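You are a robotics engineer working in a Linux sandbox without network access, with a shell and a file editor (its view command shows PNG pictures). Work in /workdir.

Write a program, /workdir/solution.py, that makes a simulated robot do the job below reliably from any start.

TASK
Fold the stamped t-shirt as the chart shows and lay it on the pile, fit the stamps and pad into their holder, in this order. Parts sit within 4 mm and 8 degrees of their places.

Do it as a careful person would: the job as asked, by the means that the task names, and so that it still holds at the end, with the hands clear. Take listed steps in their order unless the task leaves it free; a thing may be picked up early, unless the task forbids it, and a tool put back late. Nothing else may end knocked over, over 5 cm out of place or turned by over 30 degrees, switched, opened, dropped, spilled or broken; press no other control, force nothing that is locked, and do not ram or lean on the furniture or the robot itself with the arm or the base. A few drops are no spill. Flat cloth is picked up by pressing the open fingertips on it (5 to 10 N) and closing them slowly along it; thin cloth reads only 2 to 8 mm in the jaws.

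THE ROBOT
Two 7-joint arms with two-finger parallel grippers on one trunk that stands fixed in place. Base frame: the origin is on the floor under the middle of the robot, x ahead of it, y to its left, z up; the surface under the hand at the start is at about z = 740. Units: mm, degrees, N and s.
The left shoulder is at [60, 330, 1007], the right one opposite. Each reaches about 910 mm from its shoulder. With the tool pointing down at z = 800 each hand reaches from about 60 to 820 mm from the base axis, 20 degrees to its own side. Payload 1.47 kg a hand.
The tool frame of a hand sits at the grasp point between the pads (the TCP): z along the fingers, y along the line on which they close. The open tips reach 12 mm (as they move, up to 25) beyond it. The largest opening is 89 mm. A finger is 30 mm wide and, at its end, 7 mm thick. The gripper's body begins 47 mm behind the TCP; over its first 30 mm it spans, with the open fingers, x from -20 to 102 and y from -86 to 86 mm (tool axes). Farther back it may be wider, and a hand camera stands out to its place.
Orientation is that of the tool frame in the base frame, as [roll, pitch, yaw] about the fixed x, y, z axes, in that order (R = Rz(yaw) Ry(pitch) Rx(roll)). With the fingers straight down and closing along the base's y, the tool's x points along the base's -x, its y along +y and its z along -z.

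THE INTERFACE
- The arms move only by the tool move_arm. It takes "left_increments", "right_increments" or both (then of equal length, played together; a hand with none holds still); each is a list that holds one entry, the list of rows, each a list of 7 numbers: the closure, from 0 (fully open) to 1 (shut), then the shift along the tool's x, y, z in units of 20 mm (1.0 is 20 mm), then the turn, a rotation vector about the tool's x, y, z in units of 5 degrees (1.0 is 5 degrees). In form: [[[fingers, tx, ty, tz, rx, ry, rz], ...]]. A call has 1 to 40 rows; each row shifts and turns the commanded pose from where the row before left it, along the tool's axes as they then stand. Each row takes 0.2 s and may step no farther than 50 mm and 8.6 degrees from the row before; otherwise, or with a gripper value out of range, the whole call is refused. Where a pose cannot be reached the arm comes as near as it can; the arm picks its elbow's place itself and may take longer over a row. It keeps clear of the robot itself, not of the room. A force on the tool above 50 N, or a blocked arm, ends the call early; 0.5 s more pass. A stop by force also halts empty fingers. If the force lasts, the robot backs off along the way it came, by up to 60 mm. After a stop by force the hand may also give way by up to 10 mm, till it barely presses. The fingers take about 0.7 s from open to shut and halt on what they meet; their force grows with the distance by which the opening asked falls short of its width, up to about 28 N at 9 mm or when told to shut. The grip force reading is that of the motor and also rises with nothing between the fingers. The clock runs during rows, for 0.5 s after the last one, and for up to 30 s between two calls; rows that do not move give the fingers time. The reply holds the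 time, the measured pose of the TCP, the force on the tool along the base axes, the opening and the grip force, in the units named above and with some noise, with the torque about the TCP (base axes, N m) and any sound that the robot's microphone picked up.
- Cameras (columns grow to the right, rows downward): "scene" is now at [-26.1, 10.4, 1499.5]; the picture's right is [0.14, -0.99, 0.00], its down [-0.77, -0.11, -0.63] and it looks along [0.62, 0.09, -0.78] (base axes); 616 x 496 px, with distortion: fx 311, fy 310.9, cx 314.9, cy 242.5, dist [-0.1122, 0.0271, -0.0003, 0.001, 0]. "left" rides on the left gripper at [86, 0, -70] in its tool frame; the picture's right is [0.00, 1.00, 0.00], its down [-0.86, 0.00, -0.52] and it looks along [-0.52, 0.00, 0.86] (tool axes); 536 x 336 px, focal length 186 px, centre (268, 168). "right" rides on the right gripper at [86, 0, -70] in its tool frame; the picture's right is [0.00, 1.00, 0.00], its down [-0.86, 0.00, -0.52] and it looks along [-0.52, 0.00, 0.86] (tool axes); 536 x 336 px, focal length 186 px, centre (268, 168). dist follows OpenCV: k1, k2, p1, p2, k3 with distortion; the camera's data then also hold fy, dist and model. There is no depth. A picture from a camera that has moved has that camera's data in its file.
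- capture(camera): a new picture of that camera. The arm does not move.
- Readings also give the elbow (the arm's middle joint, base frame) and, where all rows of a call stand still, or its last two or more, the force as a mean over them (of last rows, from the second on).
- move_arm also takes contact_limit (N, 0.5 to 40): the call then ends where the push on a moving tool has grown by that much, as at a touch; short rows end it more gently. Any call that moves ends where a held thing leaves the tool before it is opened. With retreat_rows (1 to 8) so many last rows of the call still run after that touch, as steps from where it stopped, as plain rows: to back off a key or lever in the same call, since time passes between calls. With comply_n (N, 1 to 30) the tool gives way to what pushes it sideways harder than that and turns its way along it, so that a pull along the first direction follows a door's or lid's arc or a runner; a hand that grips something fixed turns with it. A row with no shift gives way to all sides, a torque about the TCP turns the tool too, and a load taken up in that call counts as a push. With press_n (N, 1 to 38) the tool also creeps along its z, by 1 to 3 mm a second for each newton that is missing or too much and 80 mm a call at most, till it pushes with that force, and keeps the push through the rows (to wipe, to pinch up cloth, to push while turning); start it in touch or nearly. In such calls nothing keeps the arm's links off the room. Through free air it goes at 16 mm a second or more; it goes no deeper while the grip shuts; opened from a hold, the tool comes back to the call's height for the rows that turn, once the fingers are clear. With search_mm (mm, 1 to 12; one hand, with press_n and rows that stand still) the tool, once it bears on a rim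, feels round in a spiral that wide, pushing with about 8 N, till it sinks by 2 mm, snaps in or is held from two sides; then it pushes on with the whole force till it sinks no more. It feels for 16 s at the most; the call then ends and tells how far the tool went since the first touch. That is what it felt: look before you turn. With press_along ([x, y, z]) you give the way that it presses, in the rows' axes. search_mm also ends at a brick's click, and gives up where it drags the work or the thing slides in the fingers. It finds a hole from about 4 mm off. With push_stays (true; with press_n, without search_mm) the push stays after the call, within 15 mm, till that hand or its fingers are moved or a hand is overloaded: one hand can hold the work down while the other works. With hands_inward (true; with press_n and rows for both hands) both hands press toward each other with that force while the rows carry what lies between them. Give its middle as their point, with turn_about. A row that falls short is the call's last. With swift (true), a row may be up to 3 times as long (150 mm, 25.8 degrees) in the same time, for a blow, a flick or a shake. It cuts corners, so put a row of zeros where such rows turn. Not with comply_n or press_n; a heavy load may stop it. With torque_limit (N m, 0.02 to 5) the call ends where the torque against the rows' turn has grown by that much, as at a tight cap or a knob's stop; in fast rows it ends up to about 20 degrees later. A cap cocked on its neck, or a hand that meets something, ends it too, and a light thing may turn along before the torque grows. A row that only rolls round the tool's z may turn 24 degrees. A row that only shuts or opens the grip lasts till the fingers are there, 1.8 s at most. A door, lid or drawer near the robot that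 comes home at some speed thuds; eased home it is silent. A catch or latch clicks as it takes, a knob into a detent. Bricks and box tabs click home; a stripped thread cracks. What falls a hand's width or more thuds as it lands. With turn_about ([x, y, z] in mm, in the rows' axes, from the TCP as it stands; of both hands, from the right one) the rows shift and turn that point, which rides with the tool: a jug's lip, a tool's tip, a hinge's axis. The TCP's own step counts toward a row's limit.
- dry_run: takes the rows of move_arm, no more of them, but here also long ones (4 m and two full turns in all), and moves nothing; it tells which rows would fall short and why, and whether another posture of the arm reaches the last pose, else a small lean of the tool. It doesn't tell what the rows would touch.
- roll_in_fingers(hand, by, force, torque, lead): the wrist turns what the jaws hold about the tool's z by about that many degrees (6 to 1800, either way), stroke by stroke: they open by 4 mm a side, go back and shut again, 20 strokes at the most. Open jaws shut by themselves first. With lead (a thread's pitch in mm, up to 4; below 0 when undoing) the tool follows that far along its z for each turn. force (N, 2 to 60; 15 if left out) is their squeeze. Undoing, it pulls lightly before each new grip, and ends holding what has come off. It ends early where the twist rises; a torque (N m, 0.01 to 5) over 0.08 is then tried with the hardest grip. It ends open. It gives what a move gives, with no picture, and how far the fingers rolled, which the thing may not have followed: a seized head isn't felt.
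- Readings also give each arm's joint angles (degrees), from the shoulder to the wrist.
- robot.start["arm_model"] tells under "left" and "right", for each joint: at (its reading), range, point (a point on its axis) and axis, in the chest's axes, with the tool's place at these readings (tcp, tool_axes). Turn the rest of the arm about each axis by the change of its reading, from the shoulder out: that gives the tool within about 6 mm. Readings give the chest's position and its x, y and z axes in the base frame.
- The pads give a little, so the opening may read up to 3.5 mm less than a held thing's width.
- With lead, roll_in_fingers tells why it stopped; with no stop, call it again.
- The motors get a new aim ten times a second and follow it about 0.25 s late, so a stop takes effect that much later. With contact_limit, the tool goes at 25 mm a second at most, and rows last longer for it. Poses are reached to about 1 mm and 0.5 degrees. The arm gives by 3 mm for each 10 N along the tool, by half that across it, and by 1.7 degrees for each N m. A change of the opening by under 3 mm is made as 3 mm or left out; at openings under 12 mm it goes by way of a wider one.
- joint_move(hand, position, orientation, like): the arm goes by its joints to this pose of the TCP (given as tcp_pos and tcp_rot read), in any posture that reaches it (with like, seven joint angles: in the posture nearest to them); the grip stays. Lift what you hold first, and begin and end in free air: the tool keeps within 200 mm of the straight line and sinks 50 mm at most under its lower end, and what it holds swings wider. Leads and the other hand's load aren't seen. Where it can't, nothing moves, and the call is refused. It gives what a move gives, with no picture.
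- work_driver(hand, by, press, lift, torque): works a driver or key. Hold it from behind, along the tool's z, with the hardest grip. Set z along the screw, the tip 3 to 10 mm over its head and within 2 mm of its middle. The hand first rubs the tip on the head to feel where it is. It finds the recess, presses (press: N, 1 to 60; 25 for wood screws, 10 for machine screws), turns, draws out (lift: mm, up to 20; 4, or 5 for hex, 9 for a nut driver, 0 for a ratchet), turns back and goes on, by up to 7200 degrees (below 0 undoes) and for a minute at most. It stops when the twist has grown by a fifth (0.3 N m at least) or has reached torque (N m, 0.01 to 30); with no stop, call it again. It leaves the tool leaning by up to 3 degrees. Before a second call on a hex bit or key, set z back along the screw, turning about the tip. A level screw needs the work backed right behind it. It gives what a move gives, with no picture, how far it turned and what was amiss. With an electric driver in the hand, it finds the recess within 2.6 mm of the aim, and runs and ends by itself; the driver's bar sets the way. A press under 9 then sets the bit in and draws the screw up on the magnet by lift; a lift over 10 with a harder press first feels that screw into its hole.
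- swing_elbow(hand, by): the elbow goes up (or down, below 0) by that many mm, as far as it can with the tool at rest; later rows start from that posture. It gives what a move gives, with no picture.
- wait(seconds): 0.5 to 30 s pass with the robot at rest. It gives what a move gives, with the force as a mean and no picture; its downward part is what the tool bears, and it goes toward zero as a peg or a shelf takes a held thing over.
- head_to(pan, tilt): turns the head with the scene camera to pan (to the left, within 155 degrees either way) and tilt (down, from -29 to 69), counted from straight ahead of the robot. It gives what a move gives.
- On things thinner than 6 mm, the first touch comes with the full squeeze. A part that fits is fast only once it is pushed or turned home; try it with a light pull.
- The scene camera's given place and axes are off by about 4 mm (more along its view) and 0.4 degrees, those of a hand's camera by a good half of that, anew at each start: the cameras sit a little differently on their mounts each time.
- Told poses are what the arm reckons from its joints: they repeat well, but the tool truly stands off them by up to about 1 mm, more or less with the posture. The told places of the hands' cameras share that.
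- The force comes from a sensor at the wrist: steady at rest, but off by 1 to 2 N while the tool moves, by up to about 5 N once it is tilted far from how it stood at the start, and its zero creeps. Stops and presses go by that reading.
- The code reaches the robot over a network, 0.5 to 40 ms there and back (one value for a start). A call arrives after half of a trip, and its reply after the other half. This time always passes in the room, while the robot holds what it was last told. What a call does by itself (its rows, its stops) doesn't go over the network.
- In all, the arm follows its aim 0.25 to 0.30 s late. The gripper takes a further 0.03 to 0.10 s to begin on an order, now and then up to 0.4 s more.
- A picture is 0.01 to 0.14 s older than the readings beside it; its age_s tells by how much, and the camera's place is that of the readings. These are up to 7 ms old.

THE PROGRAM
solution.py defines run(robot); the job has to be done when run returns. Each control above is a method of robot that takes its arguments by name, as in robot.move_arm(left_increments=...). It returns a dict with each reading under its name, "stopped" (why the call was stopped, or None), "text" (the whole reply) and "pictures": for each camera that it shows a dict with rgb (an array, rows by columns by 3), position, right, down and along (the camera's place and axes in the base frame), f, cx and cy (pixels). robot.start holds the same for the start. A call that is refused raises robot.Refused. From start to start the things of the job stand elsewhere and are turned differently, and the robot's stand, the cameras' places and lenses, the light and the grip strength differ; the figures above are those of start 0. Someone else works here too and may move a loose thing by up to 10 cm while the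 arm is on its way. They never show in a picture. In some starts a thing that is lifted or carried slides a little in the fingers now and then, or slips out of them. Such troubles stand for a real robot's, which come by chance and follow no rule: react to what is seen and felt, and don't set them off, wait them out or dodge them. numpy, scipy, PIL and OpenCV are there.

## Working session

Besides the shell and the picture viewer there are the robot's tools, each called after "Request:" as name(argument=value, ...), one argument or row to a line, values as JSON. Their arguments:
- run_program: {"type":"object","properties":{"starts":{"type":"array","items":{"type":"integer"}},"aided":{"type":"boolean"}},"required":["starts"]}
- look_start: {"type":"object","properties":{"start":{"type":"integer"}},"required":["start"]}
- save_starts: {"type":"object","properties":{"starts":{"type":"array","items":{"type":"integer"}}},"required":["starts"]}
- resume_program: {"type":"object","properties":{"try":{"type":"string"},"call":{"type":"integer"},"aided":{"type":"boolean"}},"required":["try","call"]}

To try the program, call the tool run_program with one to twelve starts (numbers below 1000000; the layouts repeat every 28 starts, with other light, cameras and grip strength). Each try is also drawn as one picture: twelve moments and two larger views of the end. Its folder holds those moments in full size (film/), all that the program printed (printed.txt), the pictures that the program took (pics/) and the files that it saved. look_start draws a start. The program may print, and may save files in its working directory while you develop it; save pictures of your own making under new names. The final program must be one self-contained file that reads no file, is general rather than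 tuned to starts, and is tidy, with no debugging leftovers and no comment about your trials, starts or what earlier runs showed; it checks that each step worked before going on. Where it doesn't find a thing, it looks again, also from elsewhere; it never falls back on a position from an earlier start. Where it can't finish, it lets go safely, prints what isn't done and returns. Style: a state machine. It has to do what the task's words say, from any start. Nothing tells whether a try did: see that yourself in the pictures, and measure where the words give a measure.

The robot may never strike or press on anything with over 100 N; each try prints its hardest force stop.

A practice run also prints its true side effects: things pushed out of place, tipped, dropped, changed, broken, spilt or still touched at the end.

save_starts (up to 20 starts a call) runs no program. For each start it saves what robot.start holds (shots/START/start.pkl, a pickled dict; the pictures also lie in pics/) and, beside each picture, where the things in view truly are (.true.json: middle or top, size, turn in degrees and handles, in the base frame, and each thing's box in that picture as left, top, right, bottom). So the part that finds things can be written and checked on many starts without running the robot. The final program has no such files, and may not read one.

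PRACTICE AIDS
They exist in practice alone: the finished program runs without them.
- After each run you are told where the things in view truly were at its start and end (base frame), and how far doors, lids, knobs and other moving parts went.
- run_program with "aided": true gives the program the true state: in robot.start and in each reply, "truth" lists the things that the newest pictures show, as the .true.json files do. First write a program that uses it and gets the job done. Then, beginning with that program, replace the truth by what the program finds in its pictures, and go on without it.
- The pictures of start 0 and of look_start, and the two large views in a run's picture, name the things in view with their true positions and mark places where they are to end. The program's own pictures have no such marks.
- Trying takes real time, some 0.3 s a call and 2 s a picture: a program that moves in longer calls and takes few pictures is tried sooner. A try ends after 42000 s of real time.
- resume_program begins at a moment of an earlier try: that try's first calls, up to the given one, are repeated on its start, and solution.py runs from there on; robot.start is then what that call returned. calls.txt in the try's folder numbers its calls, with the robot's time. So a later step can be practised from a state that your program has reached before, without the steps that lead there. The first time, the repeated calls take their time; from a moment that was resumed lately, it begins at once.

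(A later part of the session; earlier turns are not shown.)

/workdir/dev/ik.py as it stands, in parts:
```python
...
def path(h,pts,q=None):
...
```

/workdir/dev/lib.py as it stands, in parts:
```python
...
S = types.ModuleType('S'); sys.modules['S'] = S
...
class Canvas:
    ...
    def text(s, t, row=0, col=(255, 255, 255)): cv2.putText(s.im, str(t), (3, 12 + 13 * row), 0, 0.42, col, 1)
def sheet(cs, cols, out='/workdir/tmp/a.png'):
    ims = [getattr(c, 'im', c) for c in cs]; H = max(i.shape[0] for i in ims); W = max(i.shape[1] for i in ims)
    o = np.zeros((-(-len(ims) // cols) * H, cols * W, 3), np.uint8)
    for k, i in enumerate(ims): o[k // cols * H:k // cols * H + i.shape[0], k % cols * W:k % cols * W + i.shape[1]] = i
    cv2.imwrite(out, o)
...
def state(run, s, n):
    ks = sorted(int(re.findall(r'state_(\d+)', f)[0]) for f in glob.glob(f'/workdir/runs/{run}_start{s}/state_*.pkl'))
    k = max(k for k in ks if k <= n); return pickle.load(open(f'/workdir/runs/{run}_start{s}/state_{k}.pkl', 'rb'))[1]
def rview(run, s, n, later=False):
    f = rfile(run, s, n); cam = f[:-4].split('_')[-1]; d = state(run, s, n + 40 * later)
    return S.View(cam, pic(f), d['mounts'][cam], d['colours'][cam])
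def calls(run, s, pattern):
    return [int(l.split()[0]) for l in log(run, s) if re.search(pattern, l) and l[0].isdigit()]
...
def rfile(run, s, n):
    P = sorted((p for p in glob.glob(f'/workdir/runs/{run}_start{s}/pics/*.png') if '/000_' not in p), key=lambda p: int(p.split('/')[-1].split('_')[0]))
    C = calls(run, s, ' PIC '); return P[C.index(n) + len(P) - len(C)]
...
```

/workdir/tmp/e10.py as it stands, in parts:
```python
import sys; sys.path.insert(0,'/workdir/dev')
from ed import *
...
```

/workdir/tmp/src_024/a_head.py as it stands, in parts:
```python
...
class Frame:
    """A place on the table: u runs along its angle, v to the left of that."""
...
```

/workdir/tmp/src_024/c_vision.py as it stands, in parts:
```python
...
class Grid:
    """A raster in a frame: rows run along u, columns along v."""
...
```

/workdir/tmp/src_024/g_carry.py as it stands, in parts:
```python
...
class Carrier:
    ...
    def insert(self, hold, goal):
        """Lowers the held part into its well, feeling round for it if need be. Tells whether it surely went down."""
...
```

View /workdir/tmp/b.png

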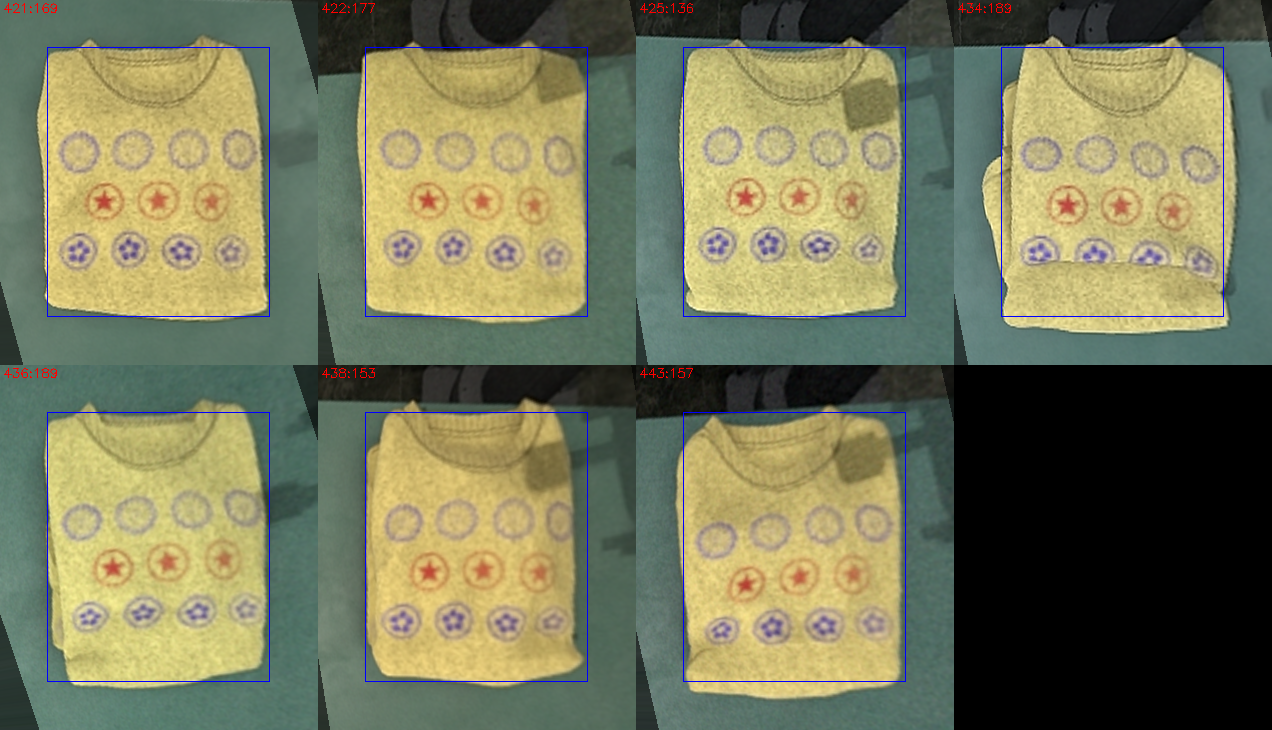

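View /workdir/tmp/a.png

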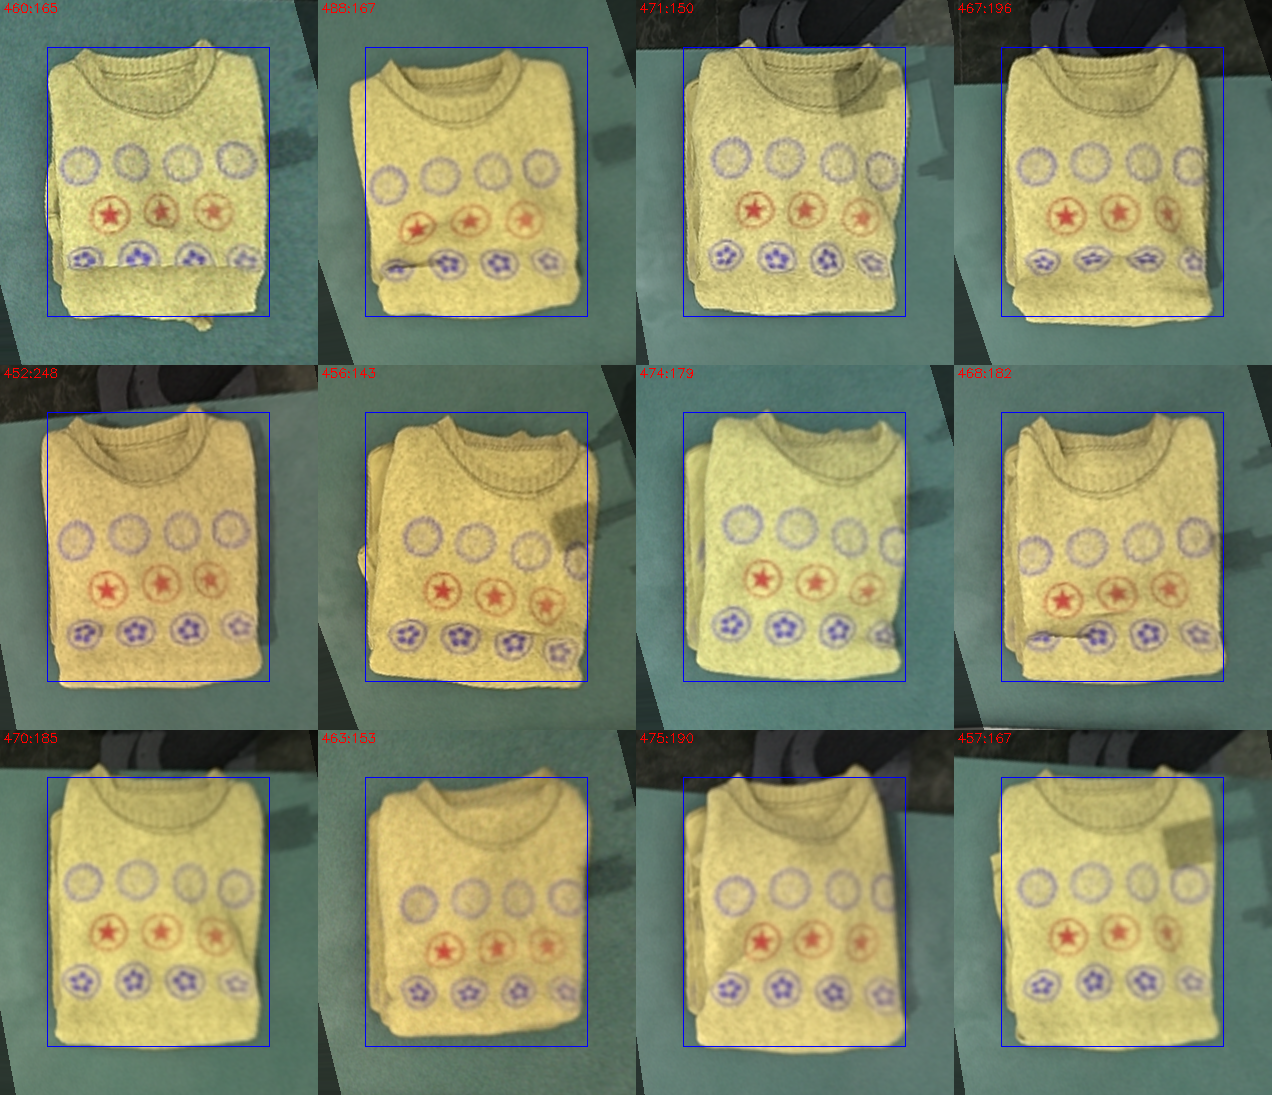

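```bash
cd /workdir && cat dev/lib.py | head -70; ls runs/024_start468 | head -20; ls runs/024_start468/film; grep PIC runs/024_start468/log.txt | tail -40 | cut -c1-90
```

```text
"""Loads the sources as one module, plus helpers for offline checks."""
import glob, json, pickle, sys, types, time
import numpy as np, cv2
S = types.ModuleType('S'); sys.modules['S'] = S
exec(compile(''.join(open(f).read() for f in sorted(glob.glob('/workdir/src/[a-z]_*.py'))), 'src', 'exec'), S.__dict__)
def pic(f):
    p = json.load(open(f[:-4] + '.json')); p['rgb'] = cv2.imread(f)[:, :, ::-1].copy(); return p
def view(f, ref=None, mount=None):
    cam = f[:-4].split('_')[-1]; p = pic(f); m = np.zeros(6) if mount is None else mount
    r = ref or f[:f.rindex('/')] + '/000_%s.png' % cam
    return S.View(cam, p, m, S.table_colour(S.View(cam, pic(r), m)))
def truth(n):
    t = {}
    for c in ('left', 'right', 'scene'):
        t.update({x['name']: x for x in json.load(open(f'/workdir/shots/{n}/pics/000_{c}.true.json'))['things']})
    return t
class Canvas:
    def __init__(s, v, grid, z=742, zoom=1):
        s.g, s.k = grid, zoom; rgb, seen = v.rectify(grid, z)
        s.im = np.clip(rgb * 230 / np.percentile(rgb[seen], 99.5) * (0.4 + 0.6 * seen[..., None]), 0, 255).astype(np.uint8)[::-1, ::-1, ::-1].copy()
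        s.im = cv2.resize(s.im, None, fx=zoom, fy=zoom, interpolation=cv2.INTER_CUBIC)
    def px(s, xy):
        i = (np.array(s.g.shape) - 1 - s.g.index(np.asarray(xy, float)) + 0.5) * s.k - 0.5
        return np.int32(np.round(i[..., ::-1]))
    def poly(s, xy, col=(0, 0, 255), closed=True): cv2.polylines(s.im, [s.px(xy)], closed, col, 1)
    def dot(s, xy, col=(0, 0, 255), r=3): cv2.circle(s.im, tuple(map(int, s.px(xy))), r, col, -1)
    def mask(s, m, col=(255, 0, 255)):
        m = cv2.resize(np.uint8(m[::-1, ::-1]), s.im.shape[1::-1], interpolation=cv2.INTER_NEAREST)
        cv2.drawContours(s.im, cv2.findContours(m, cv2.RETR_LIST, cv2.CHAIN_APPROX_NONE)[0], -1, col, 1)
    def text(s, t, row=0, col=(255, 255, 255)): cv2.putText(s.im, str(t), (3, 12 + 13 * row), 0, 0.42, col, 1)
def sheet(cs, cols, out='/workdir/tmp/a.png'):
    ims = [getattr(c, 'im', c) for c in cs]; H = max(i.shape[0] for i in ims); W = max(i.shape[1] for i in ims)
    o = np.zeros((-(-len(ims) // cols) * H, cols * W, 3), np.uint8)
    for k, i in enumerate(ims): o[k // cols * H:k // cols * H + i.shape[0], k % cols * W:k % cols * W + i.shape[1]] = i
    cv2.imwrite(out, o)
import re, os
def log(run, s):
    return open(f'/workdir/runs/{run}_start{s}/log.txt').read().split('\n')
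def truths(run, s):
    """call number -> {name: thing} as last seen"""
    out, now = {}, {}
    for l in open(f'/workdir/runs/{run}_start{s}/truth.jsonl'):
        r = json.loads(l); now = dict(now)
        for t in r['things']: now[t['name'].split()[0] if 'fabric' in t['name'] else t['name']] = t
        out[r['n']] = now
    return out
def state(run, s, n):
    ks = sorted(int(re.findall(r'state_(\d+)', f)[0]) for f in glob.glob(f'/workdir/runs/{run}_start{s}/state_*.pkl'))
    k = max(k for k in ks if k <= n); return pickle.load(open(f'/workdir/runs/{run}_start{s}/state_{k}.pkl', 'rb'))[1]
def rview(run, s, n, later=False):
    f = rfile(run, s, n); cam = f[:-4].split('_')[-1]; d = state(run, s, n + 40 * later)
    return S.View(cam, pic(f), d['mounts'][cam], d['colours'][cam])
def calls(run, s, pattern):
    return [int(l.split()[0]) for l in log(run, s) if re.search(pattern, l) and l[0].isdigit()]
KEY = {'square stamp': 'square', 'round stamp': 'round', 'hexagon stamp': 'hexagon', 'oblong stamp': 'oblong', 'ink pad': 'fabric', 'holder': 'stamp holder'}
def rfile(run, s, n):
    P = sorted((p for p in glob.glob(f'/workdir/runs/{run}_start{s}/pics/*.png') if '/000_' not in p), key=lambda p: int(p.split('/')[-1].split('_')[0]))
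    C = calls(run, s, ' PIC '); return P[C.index(n) + len(P) - len(C)]
def titem(shape, t):
    x = t.get(KEY[shape.name])
    return x and S.Item(shape, S.Frame(np.array(x['centre'][:2]), x['yaw']), x['centre'][2] - shape.height / 2 + (0.5 if shape is S.HOLDER else 0))
calls.txt
film
film.png
log.txt
pics
printed.txt
solution.py
state_0.pkl
state_104.pkl
state_122.pkl
state_133.pkl
state_136.pkl
state_142.pkl
state_150.pkl
state_153.pkl
state_161.pkl
state_168.pkl
state_170.pkl
state_179.pkl
state_182.pkl
00_0s.png
01_28s.png
02_55s.png
03_94s.png
04_132s.png
05_176s.png
06_217s.png
07_260s.png
08_334s.png
09_437s.png
10_487s.png
11_561s.png
82 sight<approach<carry<carry_to_any PIC left [[531, -186, 741], [489, -135, 741], [462, -
92 sight<carry<carry_to_any<set_aside PIC left [[531, -186, 741], [489, -135, 741], [462, 
94 sight<approach<carry<carry_to_any PIC left [[531, -186, 741], [489, -135, 741], [462, -
104 sight<carry<carry_to_any<set_aside PIC left [[531, -186, 741], [489, -135, 741], [462,
107 look_toward<overview<pinch_sleeve<open_out PIC scene [[531, -186, 741], [489, -135, 74
109 close_view<look_closely<pinch_sleeve<open_out PIC right [[531, -186, 741], [489, -135,
115 look_toward<trail<open_out<open_out PIC scene [[375, -141, 741], [270, 75, 742], [384,
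125 look_toward<overview<flatten PIC scene [[325, -153, 746], [268, 120, 742], [543, 248, 
136 look_toward<overview<flatten PIC scene [[189, -117, 722], [180, 186, 737], [494, 189, 
137 look_toward<overview<fold_sides PIC scene [[189, -117, 722], [180, 186, 737], [494, 18
145 look_toward<overview<fold_sides PIC scene [[190, -117, 720], [184, 68, 756], [503, 67,
153 look_toward<overview<fold_sides PIC scene [[175, 13, 751], [185, 67, 756], [501, 68, 7
154 look_toward<overview<fold_hem PIC scene [[175, 13, 751], [185, 67, 756], [501, 68, 762
164 close_view<sight_pile<fetch_pile PIC right [[531, -9, 785], [544, 59, 793], [499, 67, 
170 close_view<sight_pile<fetch_pile PIC right [[531, -9, 785], [544, 59, 793], [499, 67, 
172 close_view<look_closely<stack PIC right [[531, -9, 785], [544, 59, 793], [499, 67, 755
182 close_view<sight_stack<inspect PIC right [[361, -234, 788], [350, -165, 786], [427, -1
184 close_view<sight_pile<return_pile PIC right [[361, -234, 788], [350, -165, 786], [427,
191 close_view<sight_pile<return_pile PIC right [[356, -153, 787], [404, -101, 786], [472,
199 close_view<sight_pile<return_pile PIC right [[463, -101, 787], [521, -143, 786], [484,
205 close_view<sight_pile<return_pile PIC right [[365, -217, 787], [414, -269, 786], [364,
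210 close_view<sight_pile<return_pile PIC right [[440, -323, 787], [478, -384, 787], [416,
214 sight<approach<carry<bring PIC left [[440, -323, 787], [478, -384, 787], [416, -439, 7
224 sight<carry<bring<return_holder PIC left [[440, -323, 787], [478, -384, 787], [416, -4
226 close_view<sight_holder<check_wells<fit PIC left [[440, -323, 787], [478, -384, 787], 
228 sight<approach<carry<bring PIC left [[440, -323, 787], [478, -384, 787], [416, -439, 7
233 insert<carry<bring<fit PIC left [[440, -323, 787], [478, -384, 787], [416, -439, 794],
240 close_view<sight_holder<check_wells<fit PIC left [[440, -323, 787], [478, -384, 787], 
242 sight<approach<carry<bring PIC left [[440, -323, 787], [478, -384, 787], [416, -439, 7
247 insert<carry<bring<fit PIC left [[440, -323, 787], [478, -384, 787], [416, -439, 794],
254 close_view<sight_holder<check_wells<fit PIC left [[440, -323, 787], [478, -384, 787], 
256 sight<approach<carry<bring PIC left [[440, -323, 787], [478, -384, 787], [416, -439, 7
261 insert<carry<bring<fit PIC left [[440, -323, 787], [478, -384, 787], [416, -439, 794],
268 close_view<sight_holder<check_wells<fit PIC left [[440, -323, 787], [478, -384, 787], 
270 sight<approach<carry<bring PIC left [[440, -323, 787], [478, -384, 787], [416, -439, 7
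276 insert<carry<bring<fit PIC left [[440, -323, 787], [478, -384, 787], [416, -439, 794],
283 close_view<sight_holder<check_wells<fit PIC left [[440, -323, 787], [478, -384, 787], 
285 sight<approach<carry<bring PIC left [[440, -323, 787], [478, -384, 787], [416, -439, 7
290 insert<carry<bring<fit PIC left [[440, -323, 787], [478, -384, 787], [416, -439, 794],
297 close_view<sight_holder<check_wells<fit PIC left [[440, -323, 787], [478, -384, 787], 
```

```bash
cd /workdir && cat > tmp/t30.py <<'E'
# t30.py run:start:call ... : raw pictures, enlarged
import sys; sys.path.insert(0,'/workdir/dev')
from lib import *
ims=[]
for a in sys.argv[2:]:
    r,s,n=a.split(':'); im=cv2.imread(rfile(r,s,int(n))); im=cv2.resize(im,None,fx=1.5,fy=1.5,interpolation=cv2.INTER_CUBIC); cv2.putText(im,a,(3,14),0,0.5,(0,0,255),1); ims.append(im)
sheet(ims,int(sys.argv[1]))
E
python3 -c "
import cv2
for s in (468,460): print(cv2.imread(f'/workdir/runs/024_start{s}/film.png').shape)
"; python3 tmp/t30.py 2 024:468:182 024:468:210 024:468:214 024:468:226
```

```text
(1000, 1280, 3)
(1000, 1280, 3)
```

View /workdir/runs/024_start468/film.png

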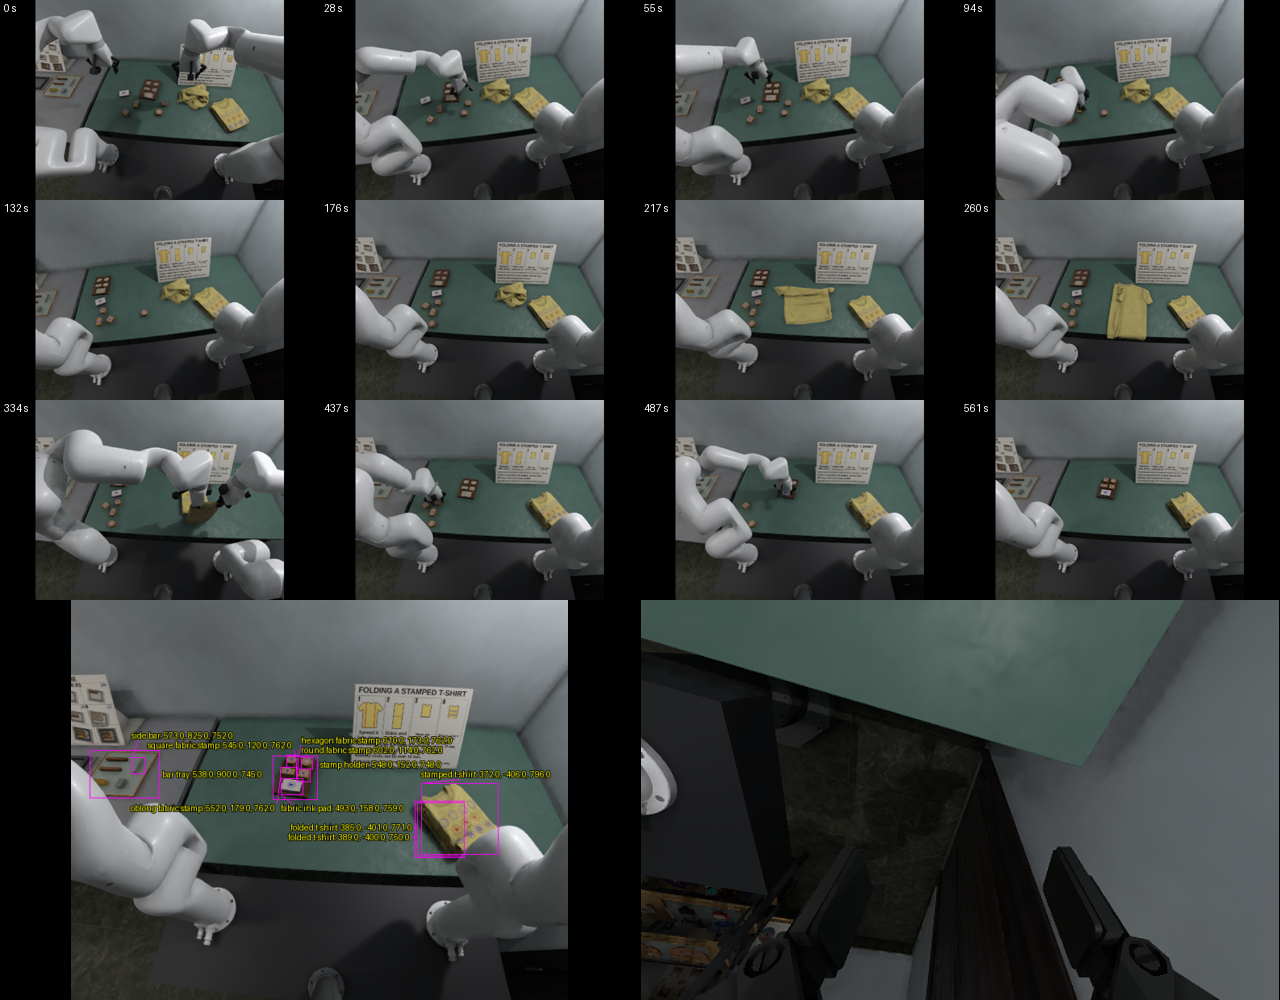

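```bash
cd /workdir && cat > tmp/t31.py <<'E'
# t31.py cell cols pattern run:starts... : packets in the packet frame
import sys; sys.path.insert(0,'/workdir/dev')
from lib import *
cell=float(sys.argv[1]); cols=int(sys.argv[2]); pat=sys.argv[3]; cs=[]
for a in sys.argv[4:]:
  run,ss=a.split(':')
  for s in ss.split(','):
    try: n=calls(run,s,pat.split('#')[0]+'.* PIC ')[int(pat.split('#')[1])]
    except IndexError: continue
    d=state(run,s,n); f=S.Frame(*d['packet'])
    cv=Canvas(rview(run,s,n),S.Grid((-135,-120),(135,120),cell,f),760); cv.text(f'{run} {s}:{n}',0,(0,0,255)); cs.append(cv)
sheet(cs,cols)
E
python3 tmp/t31.py 1.0 7 'look_closely<stack#0' 022:398,402,403,405,409,413,416 023:421,422,425,434,436,438,443 024:460,488,471,467,452,456,474,468,470,463,475,457
```

```text
(no output)
```

View /workdir/tmp/a.png

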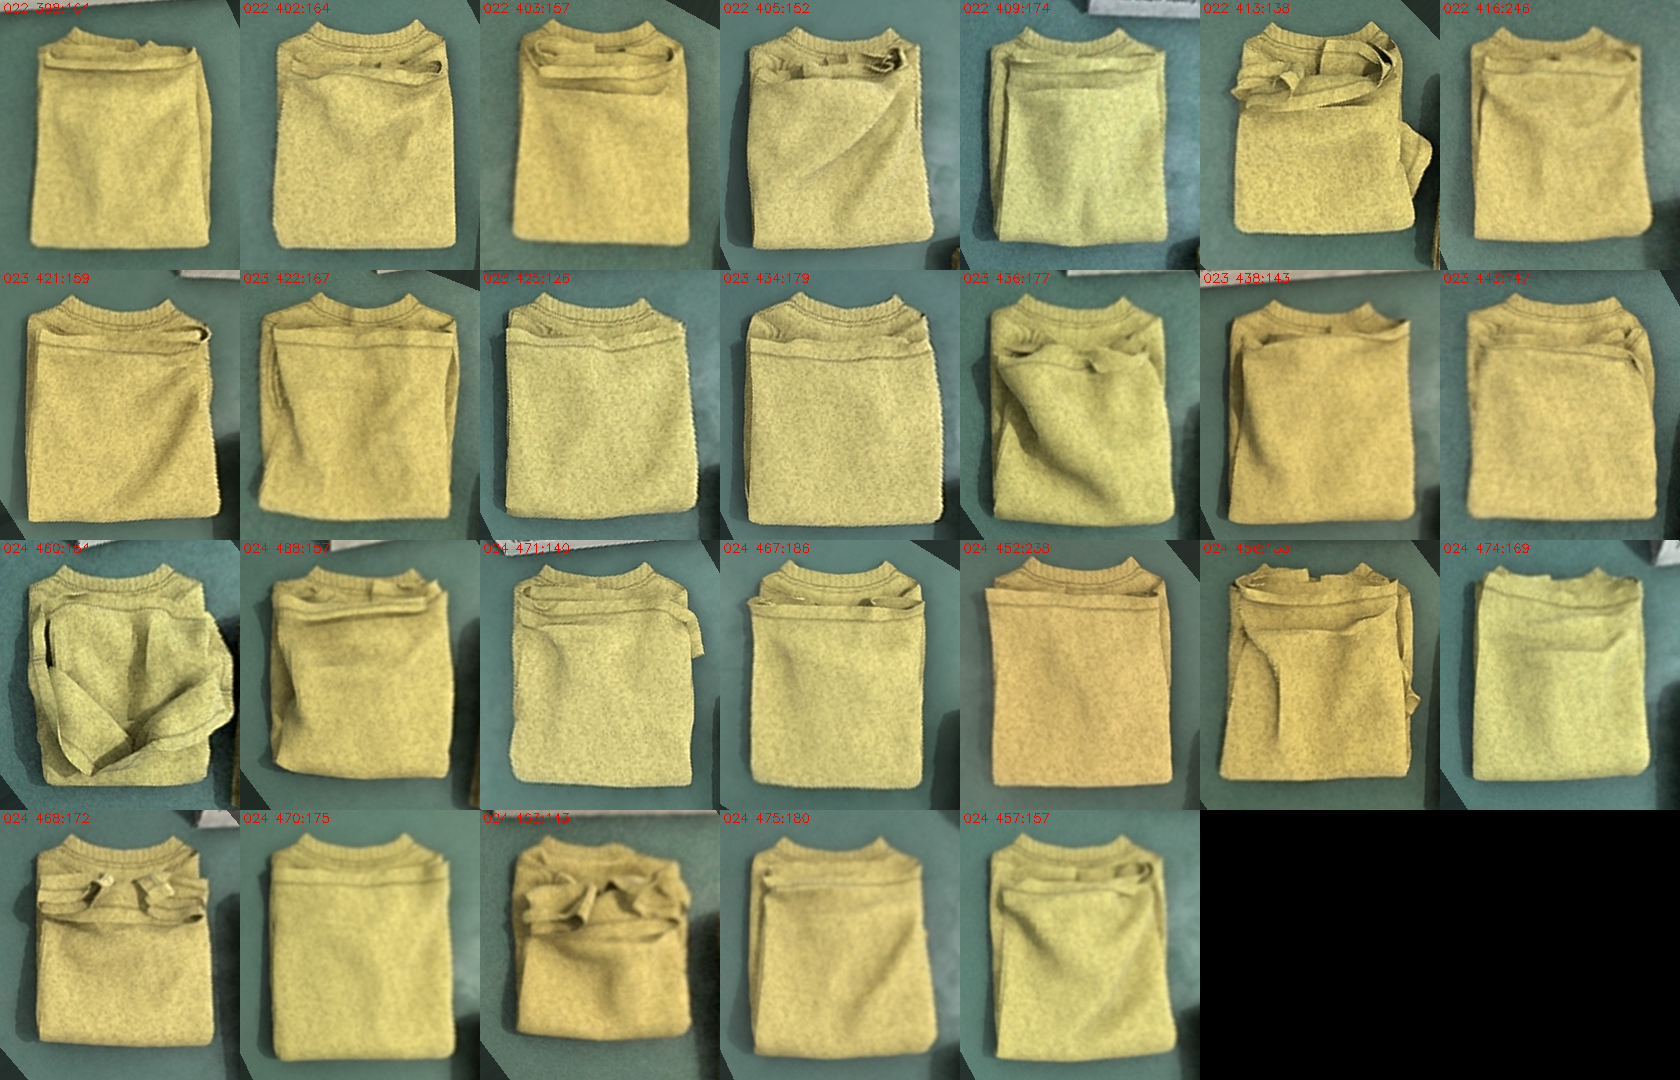

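```bash
cd /workdir && cat src/b_arms.py; cat dev/mkresume.py; cat build.sh; cat dev/x4.py | head -40
```

```text
# ---------------------------------------------------------------- the arms

SHOULDER = {hand: np.array([60.0, 330.0 * SIDE[hand], 1007.0]) for hand in HANDS}
REST_JOINTS = [-73.0, -10.0, 0.0, 138.0, 0.0, 52.0]
WRIST_BACK, WRIST_ASIDE, WRIST_REACH = 247.0, 76.0, 634.0
FULL_OPENING = 88.7
TIP = 24.0
CAMERA = np.array([86.0, 0.0, -70.0 - TIP])
BODY = np.array([*itertools.product((-15, 15), (-30, 30), (0,)), *itertools.product((-20, 102), (-86, 86), (-71,)),
                 *itertools.product((115,), (-45, 45), (-94,)), *itertools.product((-45, 45), (-45, 45), (-130, -250))])


def tips_short(opening):
    """How far the fingertips draw back from their shut place at this opening."""
    swing = math.asin(max(opening / 2 - 8.9, 0) / 55)
    return max(TIP - (55 * math.cos(swing) - 30.0), 0.0)


@dataclass(frozen=True)
class Pose:
    """A hand, told by its shut fingertips.

    At yaw 0 the fingers close along y and the camera is on the robot's side. The lean is a level
    vector: the way in which the fingers point, and by how many degrees. An opening of None stays.
    """
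    point: np.ndarray
    yaw: float
    lean: np.ndarray = field(default_factory=lambda: np.zeros(2))
    opening: float = None

    @cached_property
    def axes(self):
        leaning = Rotation.from_rotvec([self.lean[1], -self.lean[0], 0], degrees=True)
        return (leaning * Rotation.from_euler('yz', [180, self.yaw], degrees=True)).as_matrix()

    @property
    def tcp(self):
        return self.point - TIP * self.axes[:, 2]

    def at(self, local):
        return self.point + np.asarray(local, float) @ self.axes.T

    def moved(self, shift, **changes):
        return replace(self, point=self.point + np.asarray(shift, float), **changes)

    def lifted(self, by, **changes):
        return self.moved([0, 0, by], **changes)

    def toward(self, goal, share):
        return Pose(self.point + (goal.point - self.point) * share, self.yaw + (goal.yaw - self.yaw) * share,
                    self.lean + (goal.lean - self.lean) * share, goal.opening)


def azimuth(hand, point):
    return bearing(point[:2] - SHOULDER[hand][:2])


def span(hand, point):
    """How far a place lies from a shoulder, as seen from above."""
    return length(point[:2] - SHOULDER[hand][:2])


def twist(hand, pose):
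    """The roll of the wrist; its stops are near 0 and 360, with the camera toward the shoulder."""
    return (pose.yaw - azimuth(hand, pose.point)) % 360


def in_reach(hand, pose):
    along = pose.axes[:, 2]
    wrist = pose.tcp - WRIST_BACK * along - SHOULDER[hand]
    return length(wrist - WRIST_ASIDE * unit(wrist - (wrist @ along) * along)) < WRIST_REACH


def cramped(hand, pose):
    """Whether the wrist would come too near its shoulder."""
    return span(hand, pose.at((0, 0, -230))) < 210


def stretched(hand, pose, way=None):
    """The pose, leaning as far as it needs to be in reach: along the arm, or else along the given way."""
    way = heading(azimuth(hand, pose.point)) if way is None else way
    way = -way if span(hand, pose.point) < 400 and cramped(hand, pose) else way
    for angle in range(0, 60, 2):
        leaning = replace(pose, lean=pose.lean + angle * way)
        if in_reach(hand, leaning) and (angle > 22 or not cramped(hand, leaning)):
            break
    return leaning


def squarely(hand, pose):
    """The pose, leaning as far as its reach needs, but only so that both fingertips stay level."""
    way = heading(pose.yaw)
    return stretched(hand, pose, way if way @ heading(azimuth(hand, pose.point)) > 0 else -way)


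def looking(hand, target, distance, yaw):
    """The pose in which the hand's camera has a target in the part of its picture that the fingers leave free."""
    pose = Pose(target, yaw, opening=FULL_OPENING)
    for _ in range(4):
        point = target - pose.axes @ (CAMERA + distance * unit([-0.27, 0, 1]))
        pose = stretched(hand, Pose(point, yaw, opening=FULL_OPENING))
    return pose


class Arms:
    """Moves the hands through poses and keeps the newest readings."""

    def __init__(self, robot):
        self.robot = robot
        self.readings = robot.start
        self.asked = {hand: self.opening(hand) for hand in HANDS}
        self.resting = {LEFT: np.array([170.0, 730.0, 880.0]), RIGHT: np.array([170.0, -630.0, 880.0])}
        self.clearance = lambda points: math.inf

    def call(self, control, **arguments):
        try:
            self.readings = getattr(self.robot, control)(**arguments)
        except self.robot.Refused as refusal:
            self.readings = self.robot.wait(seconds=0.5)
            raise Trouble(f'{control} was refused: {refusal}') from refusal
        return self.readings['stopped']

    def opening(self, hand):
        return self.readings[hand + '_opening']

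    def pose(self, hand):
        axes = Rotation.from_euler('xyz', self.readings[hand + '_tcp_rot'], degrees=True).as_matrix()
        point = np.array(self.readings[hand + '_tcp_pos']) + TIP * axes[:, 2]
        lean = unit(axes[:2, 2]) * math.degrees(math.acos(min(1.0, -axes[2, 2])))
        upright = Pose(point, 0, lean).axes.T @ axes
        yaw = -bearing(upright[:2, 0])
        rolled = azimuth(hand, point) + 180 + SIDE[hand] * self.readings[hand + '_joint angles'][6]
        return Pose(point, rolled + wrap(yaw - rolled), lean, self.asked[hand])

    def next_pose(self, hand, last, goal, free):
        """The goal, leaning into reach and away from the chart.

        A free hand turns the long way round to avoid the wrist's stops; any other stays at the stop.
        """
        facing, slack = azimuth(hand, goal.point), 2 if free else 100
        rolls = [roll for roll in twist(hand, goal) + np.array([-360, 0, 360]) if -slack < roll < 360 + slack]
        roll = np.clip(min(rolls, key=lambda roll: abs(facing + roll - last.yaw)), 6, 354)
        pose = stretched(hand, replace(goal, yaw=facing + roll,
                                       opening=last.opening if goal.opening is None else goal.opening))
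        while self.clearance(pose.at(BODY[4:])) < 4 and pose.lean[0] < 34:
            pose = replace(pose, lean=pose.lean + [2, 0])
        return pose

    @staticmethod
    def rows(poses):
        rows = []
        for before, after in zip(poses, poses[1:]):
            axes = before.axes
            shift = axes.T @ (after.tcp - before.tcp) / 20
            turn = Rotation.from_matrix(axes.T @ after.axes).as_rotvec(degrees=True) / 5
            closure = np.clip(1 - after.opening / FULL_OPENING, 0, 1)
            rows.append([float(value) for value in (closure, *shift, *turn)])
        return rows

    @staticmethod
    def between(hand, last, goal, share, curved):
        """A pose on the straight way, or on a curve round the shoulder."""
        pose = last.toward(goal, share)
        if not curved:
            return pose
        radius, angle = np.dot([1 - share, share], [(span(hand, end.point), azimuth(hand, end.point)) for end in (last, goal)])
        return replace(pose, point=raised(SHOULDER[hand][:2] + radius * heading(angle), pose.point[2]))

    def follow(self, ways, step=45.0, turn=8.0, curved=False, **options):
        """Takes each hand through its poses, both in step. Tells why it stopped, or None."""
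        paths = {hand: [self.pose(hand)] for hand in ways}
        for index in range(max(len(way) for way in ways.values())):
            legs = {hand: (path[-1], self.next_pose(hand, path[-1], ways[hand][:index + 1][-1], curved))
                    for hand, path in paths.items()}
            count = max(math.ceil(max(length(goal.point - last.point) / step, 0.5,
                                      (abs(goal.yaw - last.yaw) + length(goal.lean - last.lean)) / turn))
                        for last, goal in legs.values())
            for hand, (last, goal) in legs.items():
                paths[hand] += [self.between(hand, last, goal, (k + 1) / count, curved) for k in range(count)]
        size = 40 if options.keys() & {'press_n', 'swift'} else 16
        for first in range(0, max(len(path) for path in paths.values()) - 1, size):
            parts = {hand: path[first:first + size + 1] for hand, path in paths.items()}
            self.asked.update({hand: part[-1].opening for hand, part in parts.items()})
            stopped = self.call('move_arm', **options,
                                **{hand + '_increments': [self.rows(part)] for hand, part in parts.items()})
            if stopped:
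                return stopped
        for hand, path in paths.items():
            if 'press_n' not in options and length(self.pose(hand).point - path[-1].point) > 25:
                return f'the {hand} hand fell short'
        return None

    def move(self, ways, **options):
        stopped = self.follow(ways, **options)
        if stopped:
            raise Trouble(stopped)

    def way_to(self, hand, goal, height):
        """Poses that lead to a goal at a safe height, drawn in toward the robot as far as the chart needs."""
        start, end = (pose.lifted(max(height - pose.point[2], 0)) for pose in (self.pose(hand), goal))
        end = self.next_pose(hand, start, end, True)
        for back in (0, 60, 130, 220):
            drawn_in = [pose.moved([-np.clip(pose.point[0] - 250, 0, back), 0, 0]) for pose in (start, end) if back]
            way = [start, *drawn_in, end]
            if all(self.clearance(self.between(hand, last, following, share, True).at(BODY)) > 0
                   for last, following in zip(way, way[1:]) for share in np.linspace(0.1, 0.9, 9)):
                break
        return way + [goal]

    def travel(self, goals, height=TABLE + 110):
        """Brings empty hands briskly to their goals."""
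        self.move({hand: self.way_to(hand, goal, height) for hand, goal in goals.items()},
                  step=70, turn=18, curved=True, swift=True)

    def askew(self, hand):
        """How far the arm's links have rolled out of their upright plane."""
        return np.abs(self.readings[hand + '_joint angles'])[[2, 4]].max()

    def rest(self, *hands):
        """Takes hands out of the way and out of the head's view, and sets their elbows upright.

        A hand that stands under the other arm first comes out sideways.
        """
        goals, (near, far) = {}, sorted(HANDS, key=lambda hand: self.pose(hand).point[0])
        ahead, aside, _ = self.pose(far).point - self.pose(near).point
        if near in hands and ahead > 150 and abs(aside) < 150:
            self.follow({near: [self.pose(near).moved([0, 130 * SIDE[near], 0])]})
        for hand in hands:
            now, point = self.pose(hand), self.resting[hand]
            if length(now.point - point) > 20:
                goals[hand] = Pose(point, azimuth(hand, point) + np.clip(now.yaw - azimuth(hand, now.point), 60, 300))
        if goals:
            self.travel(goals)
        for hand in hands:
            if self.askew(hand) > 25:
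                with contextlib.suppress(Trouble):
                    self.call('joint_move', hand=hand, position=self.readings[hand + '_tcp_pos'],
                              orientation=self.readings[hand + '_tcp_rot'],
                              like=REST_JOINTS + [float(SIDE[hand] * (twist(hand, self.pose(hand)) - 180))])

    def lift_off(self, hand, height):
        """Raises an empty hand. A first call may end where the fingers part from something soft."""
        way = {hand: [self.pose(hand).lifted(height)]}
        if self.follow(way, step=16):
            self.move(way, step=16)

    def touch_down(self, hand, depth, force):
        """Lowers the hand until it meets something; tells whether it did."""
        return bool(self.follow({hand: [self.pose(hand).lifted(-depth)]}, step=4, contact_limit=force))

    def grip(self, hand, opening):
        self.move({hand: [replace(self.pose(hand), opening=opening)]})

    def let_go(self):
        """Sets down what the hands hold, opens them and takes them clear of the table and of the other arm."""
        for hand in HANDS:
            if self.asked[hand] == 0 and self.opening(hand) > 15:
                self.touch_down(hand, self.pose(hand).point[2] - TABLE, 4)
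            if self.asked[hand] == 0:
                opening = np.clip(self.opening(hand) + 16, 44, FULL_OPENING)
                self.follow({hand: [replace(self.pose(hand), opening=opening)]})
        self.follow({hand: [self.pose(hand).lifted(max(TABLE + 110 - self.pose(hand).point[2], 0))] for hand in HANDS},
                    step=20)
        self.follow({hand: [replace(self.pose(hand), opening=60)] * 3 for hand in HANDS})
        for hand in HANDS:
            if span(OTHER[hand], self.pose(hand).point) < 330:
                self.follow({hand: [self.pose(hand).moved([100, 100 * SIDE[hand], 0])]})


# mkresume.py run:start:call[:statecall] ... -> tmp/resume.py (states keyed by robot time)
import sys, zlib, base64
out={}
for a in sys.argv[1:]:
    f=a.split(':'); d=f'/workdir/runs/{f[0]}_start{f[1]}/'
    t=float([l for l in open(d+'calls.txt') if l.split()[0]==f[2]][0].split()[1])
    out[t]=base64.b64encode(zlib.compress(open(d+f'state_{f[-1]}.pkl','rb').read(),9)).decode()
open('/workdir/tmp/resume.py','w').write('\nRESUME = %r\n'%out); print({k:len(v) for k,v in out.items()})
#!/bin/sh
# build.sh [dbg file]: joins src/ into solution.py (a dbg file is appended for practice runs)
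cd /workdir; cat src/[a-z]_*.py $1 > solution.py; python3 -m py_compile solution.py && wc -l solution.py
STOP = ('RETURN_PILE', 'FOLD_SIDES', 'OPEN_OUT'); MOST = {'FLATTEN': 3}
def finish(job):
    job.scene.overview(job.scene.lane)
    arms = job.arms; out = []
    for hand in HANDS:
        s = SIDE[hand]
        arms.rest(*HANDS)
        arms.travel({hand: Pose(np.array([330., s * 330, 1000]), 180, opening=FULL_OPENING)})
        for lean, yaw in ([(0, 0), (12, 0), (12, 180), (25, 0), (-12, 90)] if hand == RIGHT else [(0, 90)]):
            for y in range(-200, 651, 50):
                if abs(y - 330) < 1: continue
                start = arms.pose(hand)
                first = arms.next_pose(hand, start, Pose(np.array([420., s * y, 750]), yaw if yaw else 180, np.array([lean, 0.]), FULL_OPENING), True)
                if yaw == 180: first = replace(first, yaw=azimuth(hand, first.point) + (300 if azimuth(hand, first.point) > 0 else 60))
                poses = [start.toward(first, k / 4) for k in range(5)] + [first.moved([-10 * k, 0, 0]) for k in range(1, 35)]
                poses = [replace(p, opening=FULL_OPENING) for p in poses]
                try: r = job.arms.robot.r.dry_run(**{hand + '_increments': [arms.rows(poses)]})
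                except Exception as e: r = {'text': 'REFUSED ' + str(e)}
                out.append((hand, lean, yaw, y, r['text'], list(r)))
    json.dump(out, open('dry.json', 'w'))
def flatten(self, cloth):
    hem, front = self.hem, self.scene.table.front
    self.pinch({hand: Pinch(self.hem_pinch(cloth, SIDE[hand]) + 5 * hem.u, hem.angle + ACROSS[hand], -hem.u) for hand in HANDS})
    far = min(self.room - 60, 795, front + 400); near = far - 395; half = HEM_WIDTH / 2 - PINCH_DEPTH
    self.abreast(half, [(front + 170, 160), (far - 140, 380), (far - 140, 465)])
    self.arms.call('wait', seconds=1.0); self.eyes.look('scene')
    self.arms.move({hand: [Pose(np.array([x, self.scene.lane + SIDE[hand] * half, TABLE + h]), ACROSS[hand]) for x, h in
        [(far - 94, 465), (far - 47, 462), (far, 452), (far - 35, 420), (far - 50, 375), (far - 60, 328), (near + 40, 20), (near + 20, 12)]] for hand in HANDS}, step=49.5)
    self.release(HANDS, heading(180))
    self.hem = Frame(np.array([near, self.scene.lane]))
    LOG('far', far)
Folder.flatten = flatten
_lf = Folder.lies_flat
def lies_flat(self, cloth):
    LOG('  .. flat', _lf(self, cloth), cloth.ends(self.hem, 65)); return False
Folder.lies_flat = lies_flat
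```

```bash
cd /workdir && cat src/a_head.py src/e_cloth.py
```

```text
"""Fold the stamped t-shirt onto its pile, then fit the stamps and the ink pad into their holder.

The shirt needs both hands, so it is folded in a work zone that both arms reach. Whatever stands
in that zone is set aside first. The pile is drawn up to the folded shirt and pushed back with it.
Units are mm, degrees and N, in the base frame.
"""
import contextlib
import heapq
import itertools
import math
from dataclasses import dataclass, field, replace
from enum import Enum
from functools import cached_property

import cv2
import numpy as np
from scipy import ndimage, optimize
from scipy.spatial.transform import Rotation

TABLE = 740.0
LEFT, RIGHT = HANDS = ('left', 'right')
SIDE = {LEFT: 1, RIGHT: -1}
OTHER = {LEFT: RIGHT, RIGHT: LEFT}


class Trouble(Exception):
    """A step did not work."""


# ---------------------------------------------------------------- plane geometry

def heading(angle):
    return np.array([math.cos(math.radians(angle)), math.sin(math.radians(angle))])


def bearing(vector):
    return math.degrees(math.atan2(vector[1], vector[0]))


def length(vector):
    return float(np.linalg.norm(vector))


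def unit(vector):
    return np.asarray(vector, float) / max(length(vector), 1e-9)


def wrap(angle, period=360.0):
    return (angle + period / 2) % period - period / 2


def raised(xy, z):
    """Points of the plane, put at height z."""
    xy = np.asarray(xy, float)
    return np.concatenate([xy, np.broadcast_to(z, xy.shape[:-1])[..., None]], axis=-1)


@dataclass(frozen=True)
class Frame:
    """A place on the table: u runs along its angle, v to the left of that."""
    origin: np.ndarray
    angle: float = 0.0

    @property
    def u(self):
        return heading(self.angle)

    @property
    def v(self):
        return heading(self.angle + 90)

    def at(self, local):
        return self.origin + np.asarray(local, float) @ np.array([self.u, self.v])

    def local(self, xy):
        return (np.asarray(xy, float) - self.origin) @ np.array([self.u, self.v]).T

    def shifted(self, local, turn=0.0):
        return Frame(self.at(local), self.angle + turn)

    def near(self, other, distance, turn):
        return length(self.origin - other.origin) < distance and abs(wrap(self.angle - other.angle)) < turn


def rectangle(along, across):
    return np.array([[1, -1], [1, 1], [-1, 1], [-1, -1]]) * [along / 2, across / 2]


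def regular(sides, flats):
    radius = flats / 2 / math.cos(math.pi / sides)
    return np.array([radius * heading(360 * (k + 0.5) / sides) for k in range(sides)])


def edge_samples(outline, spacing):
    """Points along a counter-clockwise outline, with their outward normals."""
    points, normals = [], []
    for start, end in zip(outline, np.roll(outline, -1, axis=0)):
        count = max(1, round(length(end - start) / spacing))
        points += [start + (end - start) * (k + 0.5) / count for k in range(count)]
        normals += [heading(bearing(end - start) - 90)] * count
    return np.array(points), np.array(normals)


def gap_to(outline, points):
    """The least distance of these points from a polygon; below 0 inside it."""
    polygon = np.float32(outline)
    return min(-cv2.pointPolygonTest(polygon, (float(x), float(y)), True) for x, y in points)


# ---------------------------------------------------------------- the things of the job

@dataclass(frozen=True, eq=False)
class Shape:
    """An upright prism. A grip is (angle of the closing line, width, middle)."""
    name: str
    outline: np.ndarray
    height: float
    period: int
    grips: tuple = ()
    well: tuple = ()


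def grips_across(*widths):
    """Grips through the middle, on evenly spaced pairs of faces."""
    return tuple((180 * k / len(widths), width, (0, 0)) for k, width in enumerate(widths))


SQUARE = Shape('square stamp', rectangle(37, 37), 28, 90, grips_across(37, 37), (0.5, 31.0))
ROUND = Shape('round stamp', regular(36, 40), 28, 60, grips_across(40, 40, 40), (-58.0, 31.0))
HEXAGON = Shape('hexagon stamp', regular(6, 39), 28, 60, grips_across(39, 39, 39), (-58.0, -28.7))
OBLONG = Shape('oblong stamp', rectangle(28, 50), 28, 180, grips_across(28, 50), (0.3, -27.5))
PAD = Shape('ink pad', rectangle(48, 70), 22, 180, grips_across(48, 70), (56.5, -0.6))
PARTS = (SQUARE, ROUND, HEXAGON, OBLONG, PAD)
HOLDER = Shape('holder', rectangle(180, 124), 17, 360, ((90, 73.5, (0.5, -25.2)),))
WELL_DEPTH = 9.0
WELL_PLAY = 1.0
PILE_LENGTH, PILE_WIDTH, STACK_HEIGHT = 224.0, 186.0, 62.0
PILE = Shape('pile', rectangle(PILE_LENGTH, PILE_WIDTH), 40, 360)
PRINT_MARKS = np.array([(u, v) for u in (0, -87) for v in (-66, -22, 22, 66)] + [(-45, v) for v in (-44, 0, 44)])
PLAIN_MARKS = np.array([(u, v) for u in (40, 70) for v in (-66, -22, 22, 66)])
HEM_WIDTH, SHIRT_LENGTH = 310.0, 430.0
CHART_HEIGHT, CHART_SLOPE = 265.0, 0.36


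@dataclass(eq=False)
class Item:
    """A rigid thing and where it stands."""
    shape: Shape
    frame: Frame
    foot: float = TABLE

    @property
    def top(self):
        return raised(self.frame.origin, self.foot + self.shape.height)

    @property
    def outline(self):
        return self.frame.at(self.shape.outline)


# ---------------------------------------------------------------- seeing the shirt

@dataclass(frozen=True)
class Tip:
    """A corner of the cloth's outline. Its bulk is 0.5 on a straight edge and less the more it juts out."""
    point: np.ndarray
    way: np.ndarray
    bulk: float

    def inset(self, by):
        return self.point - by * self.way


class Cloth:
    """The shirt as the head sees it, taken to lie at one height."""

    def __init__(self, view, grid, z, allowed):
        top = TopView(view, grid, z)
        self.grid = grid
        self.mask = largest(top.cloth & allowed)
        if grid.area(self.mask) < 8000:
            raise Trouble('the shirt is not in sight')
        self.mask = grid.depth(self.mask) > max(0.8 * view.pixel_size(raised(self.middle, z)), grid.cell)
        self.soft = grid.blur(self.mask, 4)
        self.printed = grid.area(top.print_map() * self.mask)

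    @property
    def points(self):
        return self.grid.xy[self.mask]

    @property
    def middle(self):
        return self.points.mean(axis=0)

    @property
    def outline(self):
        contour = max(cv2.findContours(np.uint8(self.mask), cv2.RETR_EXTERNAL, cv2.CHAIN_APPROX_NONE)[0], key=len)
        return self.grid.xy[contour[:, 0, 1], contour[:, 0, 0]]

    def covers(self, xy):
        return self.grid.read(self.soft, xy)

    def tips(self):
        outline, points, tips = self.outline, self.points, []
        bulks = self.grid.read(self.grid.blur(self.mask, 20), outline)
        while bulks.min() < 0.42:
            point = outline[bulks.argmin()]
            body = points[np.linalg.norm(points - point, axis=1) < 50].mean(axis=0)
            tips.append(Tip(point, unit(point - body), bulks.min()))
            bulks[np.linalg.norm(outline - point, axis=1) < 45] = 1
        return tips

    def match(self, points, normals, guess, span, turn):
        """Lays edges onto the outline. Gives their frame and the share of them that was found."""
        for blur in (14, 4):
            soft = self.grid.blur(self.mask, blur)

            def scores(frame, shifts):
                inner, outer = (self.grid.read(soft, frame.at(points + side * normals) + shifts[:, None])
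                                for side in (-2.5 * blur, 2.5 * blur))
                return (inner - outer).mean(axis=1)

            guess, score = search(scores, guess, span, turn, max(blur, span / 6), 150)
            span, turn = 12, 4
        return guess, score

    def hem(self, guess=None):
        """The shirt's frame, with its origin in the middle of the hem, if that is near and it and both sides lie open."""
        corners = rectangle(220, HEM_WIDTH) + [110, 0]
        points, normals = edge_samples(corners, 20)
        points, normals = points[normals[:, 0] < 0.5], normals[normals[:, 0] < 0.5]
        guesses = [guess] if guess else [
            Frame((one.point + other.point) / 2, bearing(one.point - other.point) - 90)
            for one, other in itertools.permutations(self.tips(), 2) if 260 < length(one.point - other.point) < 340]
        guesses = [frame for frame in guesses
                   if abs(wrap(frame.angle)) < 45 and self.covers(frame.at([(60, 0), (160, 0)])).min() > 0.5]
        frame, score = max((self.match(points, normals, frame, 24, 9) for frame in guesses),
                           key=lambda result: result[1], default=(None, 0))
        return frame if score > 0.72 else None

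    def edges(self, frame, places):
        """Where the cloth ends to the left and to the right of a frame's axis, at these places along it."""
        along, across = frame.local(self.points).T
        rows = [across[np.abs(along - place) < 6] for place in places]
        if min(len(row) for row in rows) == 0:
            raise Trouble('the shirt does not lie as it was laid')
        return np.array([(row.max(), row.min()) for row in rows]).T

    def ends(self, frame, half):
        """Where the cloth begins and ends along a frame's axis, within this distance of it."""
        far, near = self.edges(frame.shifted((0, 0), -90), np.linspace(-half, half, 7))
        return np.median(near), np.median(far)

    def centred(self, frame, places):
        """The frame, laid onto the cloth's middle line as it runs at these places along it."""
        slope, offset = np.polyfit(places, self.edges(frame, places).mean(axis=0), 1)
        return frame.shifted((0, offset), math.degrees(math.atan(slope)))

    def packet(self, guess):
        """The frame of a folded shirt near a guess, and its length and width."""
        places = np.linspace(-85, 75, 9)
        frame = self.centred(self.match(*edge_samples(PILE.outline, 12), guess, 45, 12)[0], places)
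        (left, right), (near, far) = self.edges(frame, places), self.ends(frame, 65)
        return frame.shifted(((near + far) / 2, 0)), np.array([far - near, np.median(left - right)])

    def corner(self, frame, way, depth, among=True):
        """The point, in a frame, that lies farthest along a way while it is this deep inside the cloth."""
        local = frame.local(self.grid.xy[(self.grid.depth(self.mask) >= depth) & among])
        return local[(local @ way).argmax()] if len(local) else None

    def outside(self, outline, margin):
        """The area of cloth that sticks out beyond an outline."""
        return self.grid.area(self.mask & ~self.grid.fill(outline, margin))

    def missing(self, outline):
        """The area within an outline that the cloth leaves bare."""
        return self.grid.area(self.grid.fill(outline) & ~self.mask)
```

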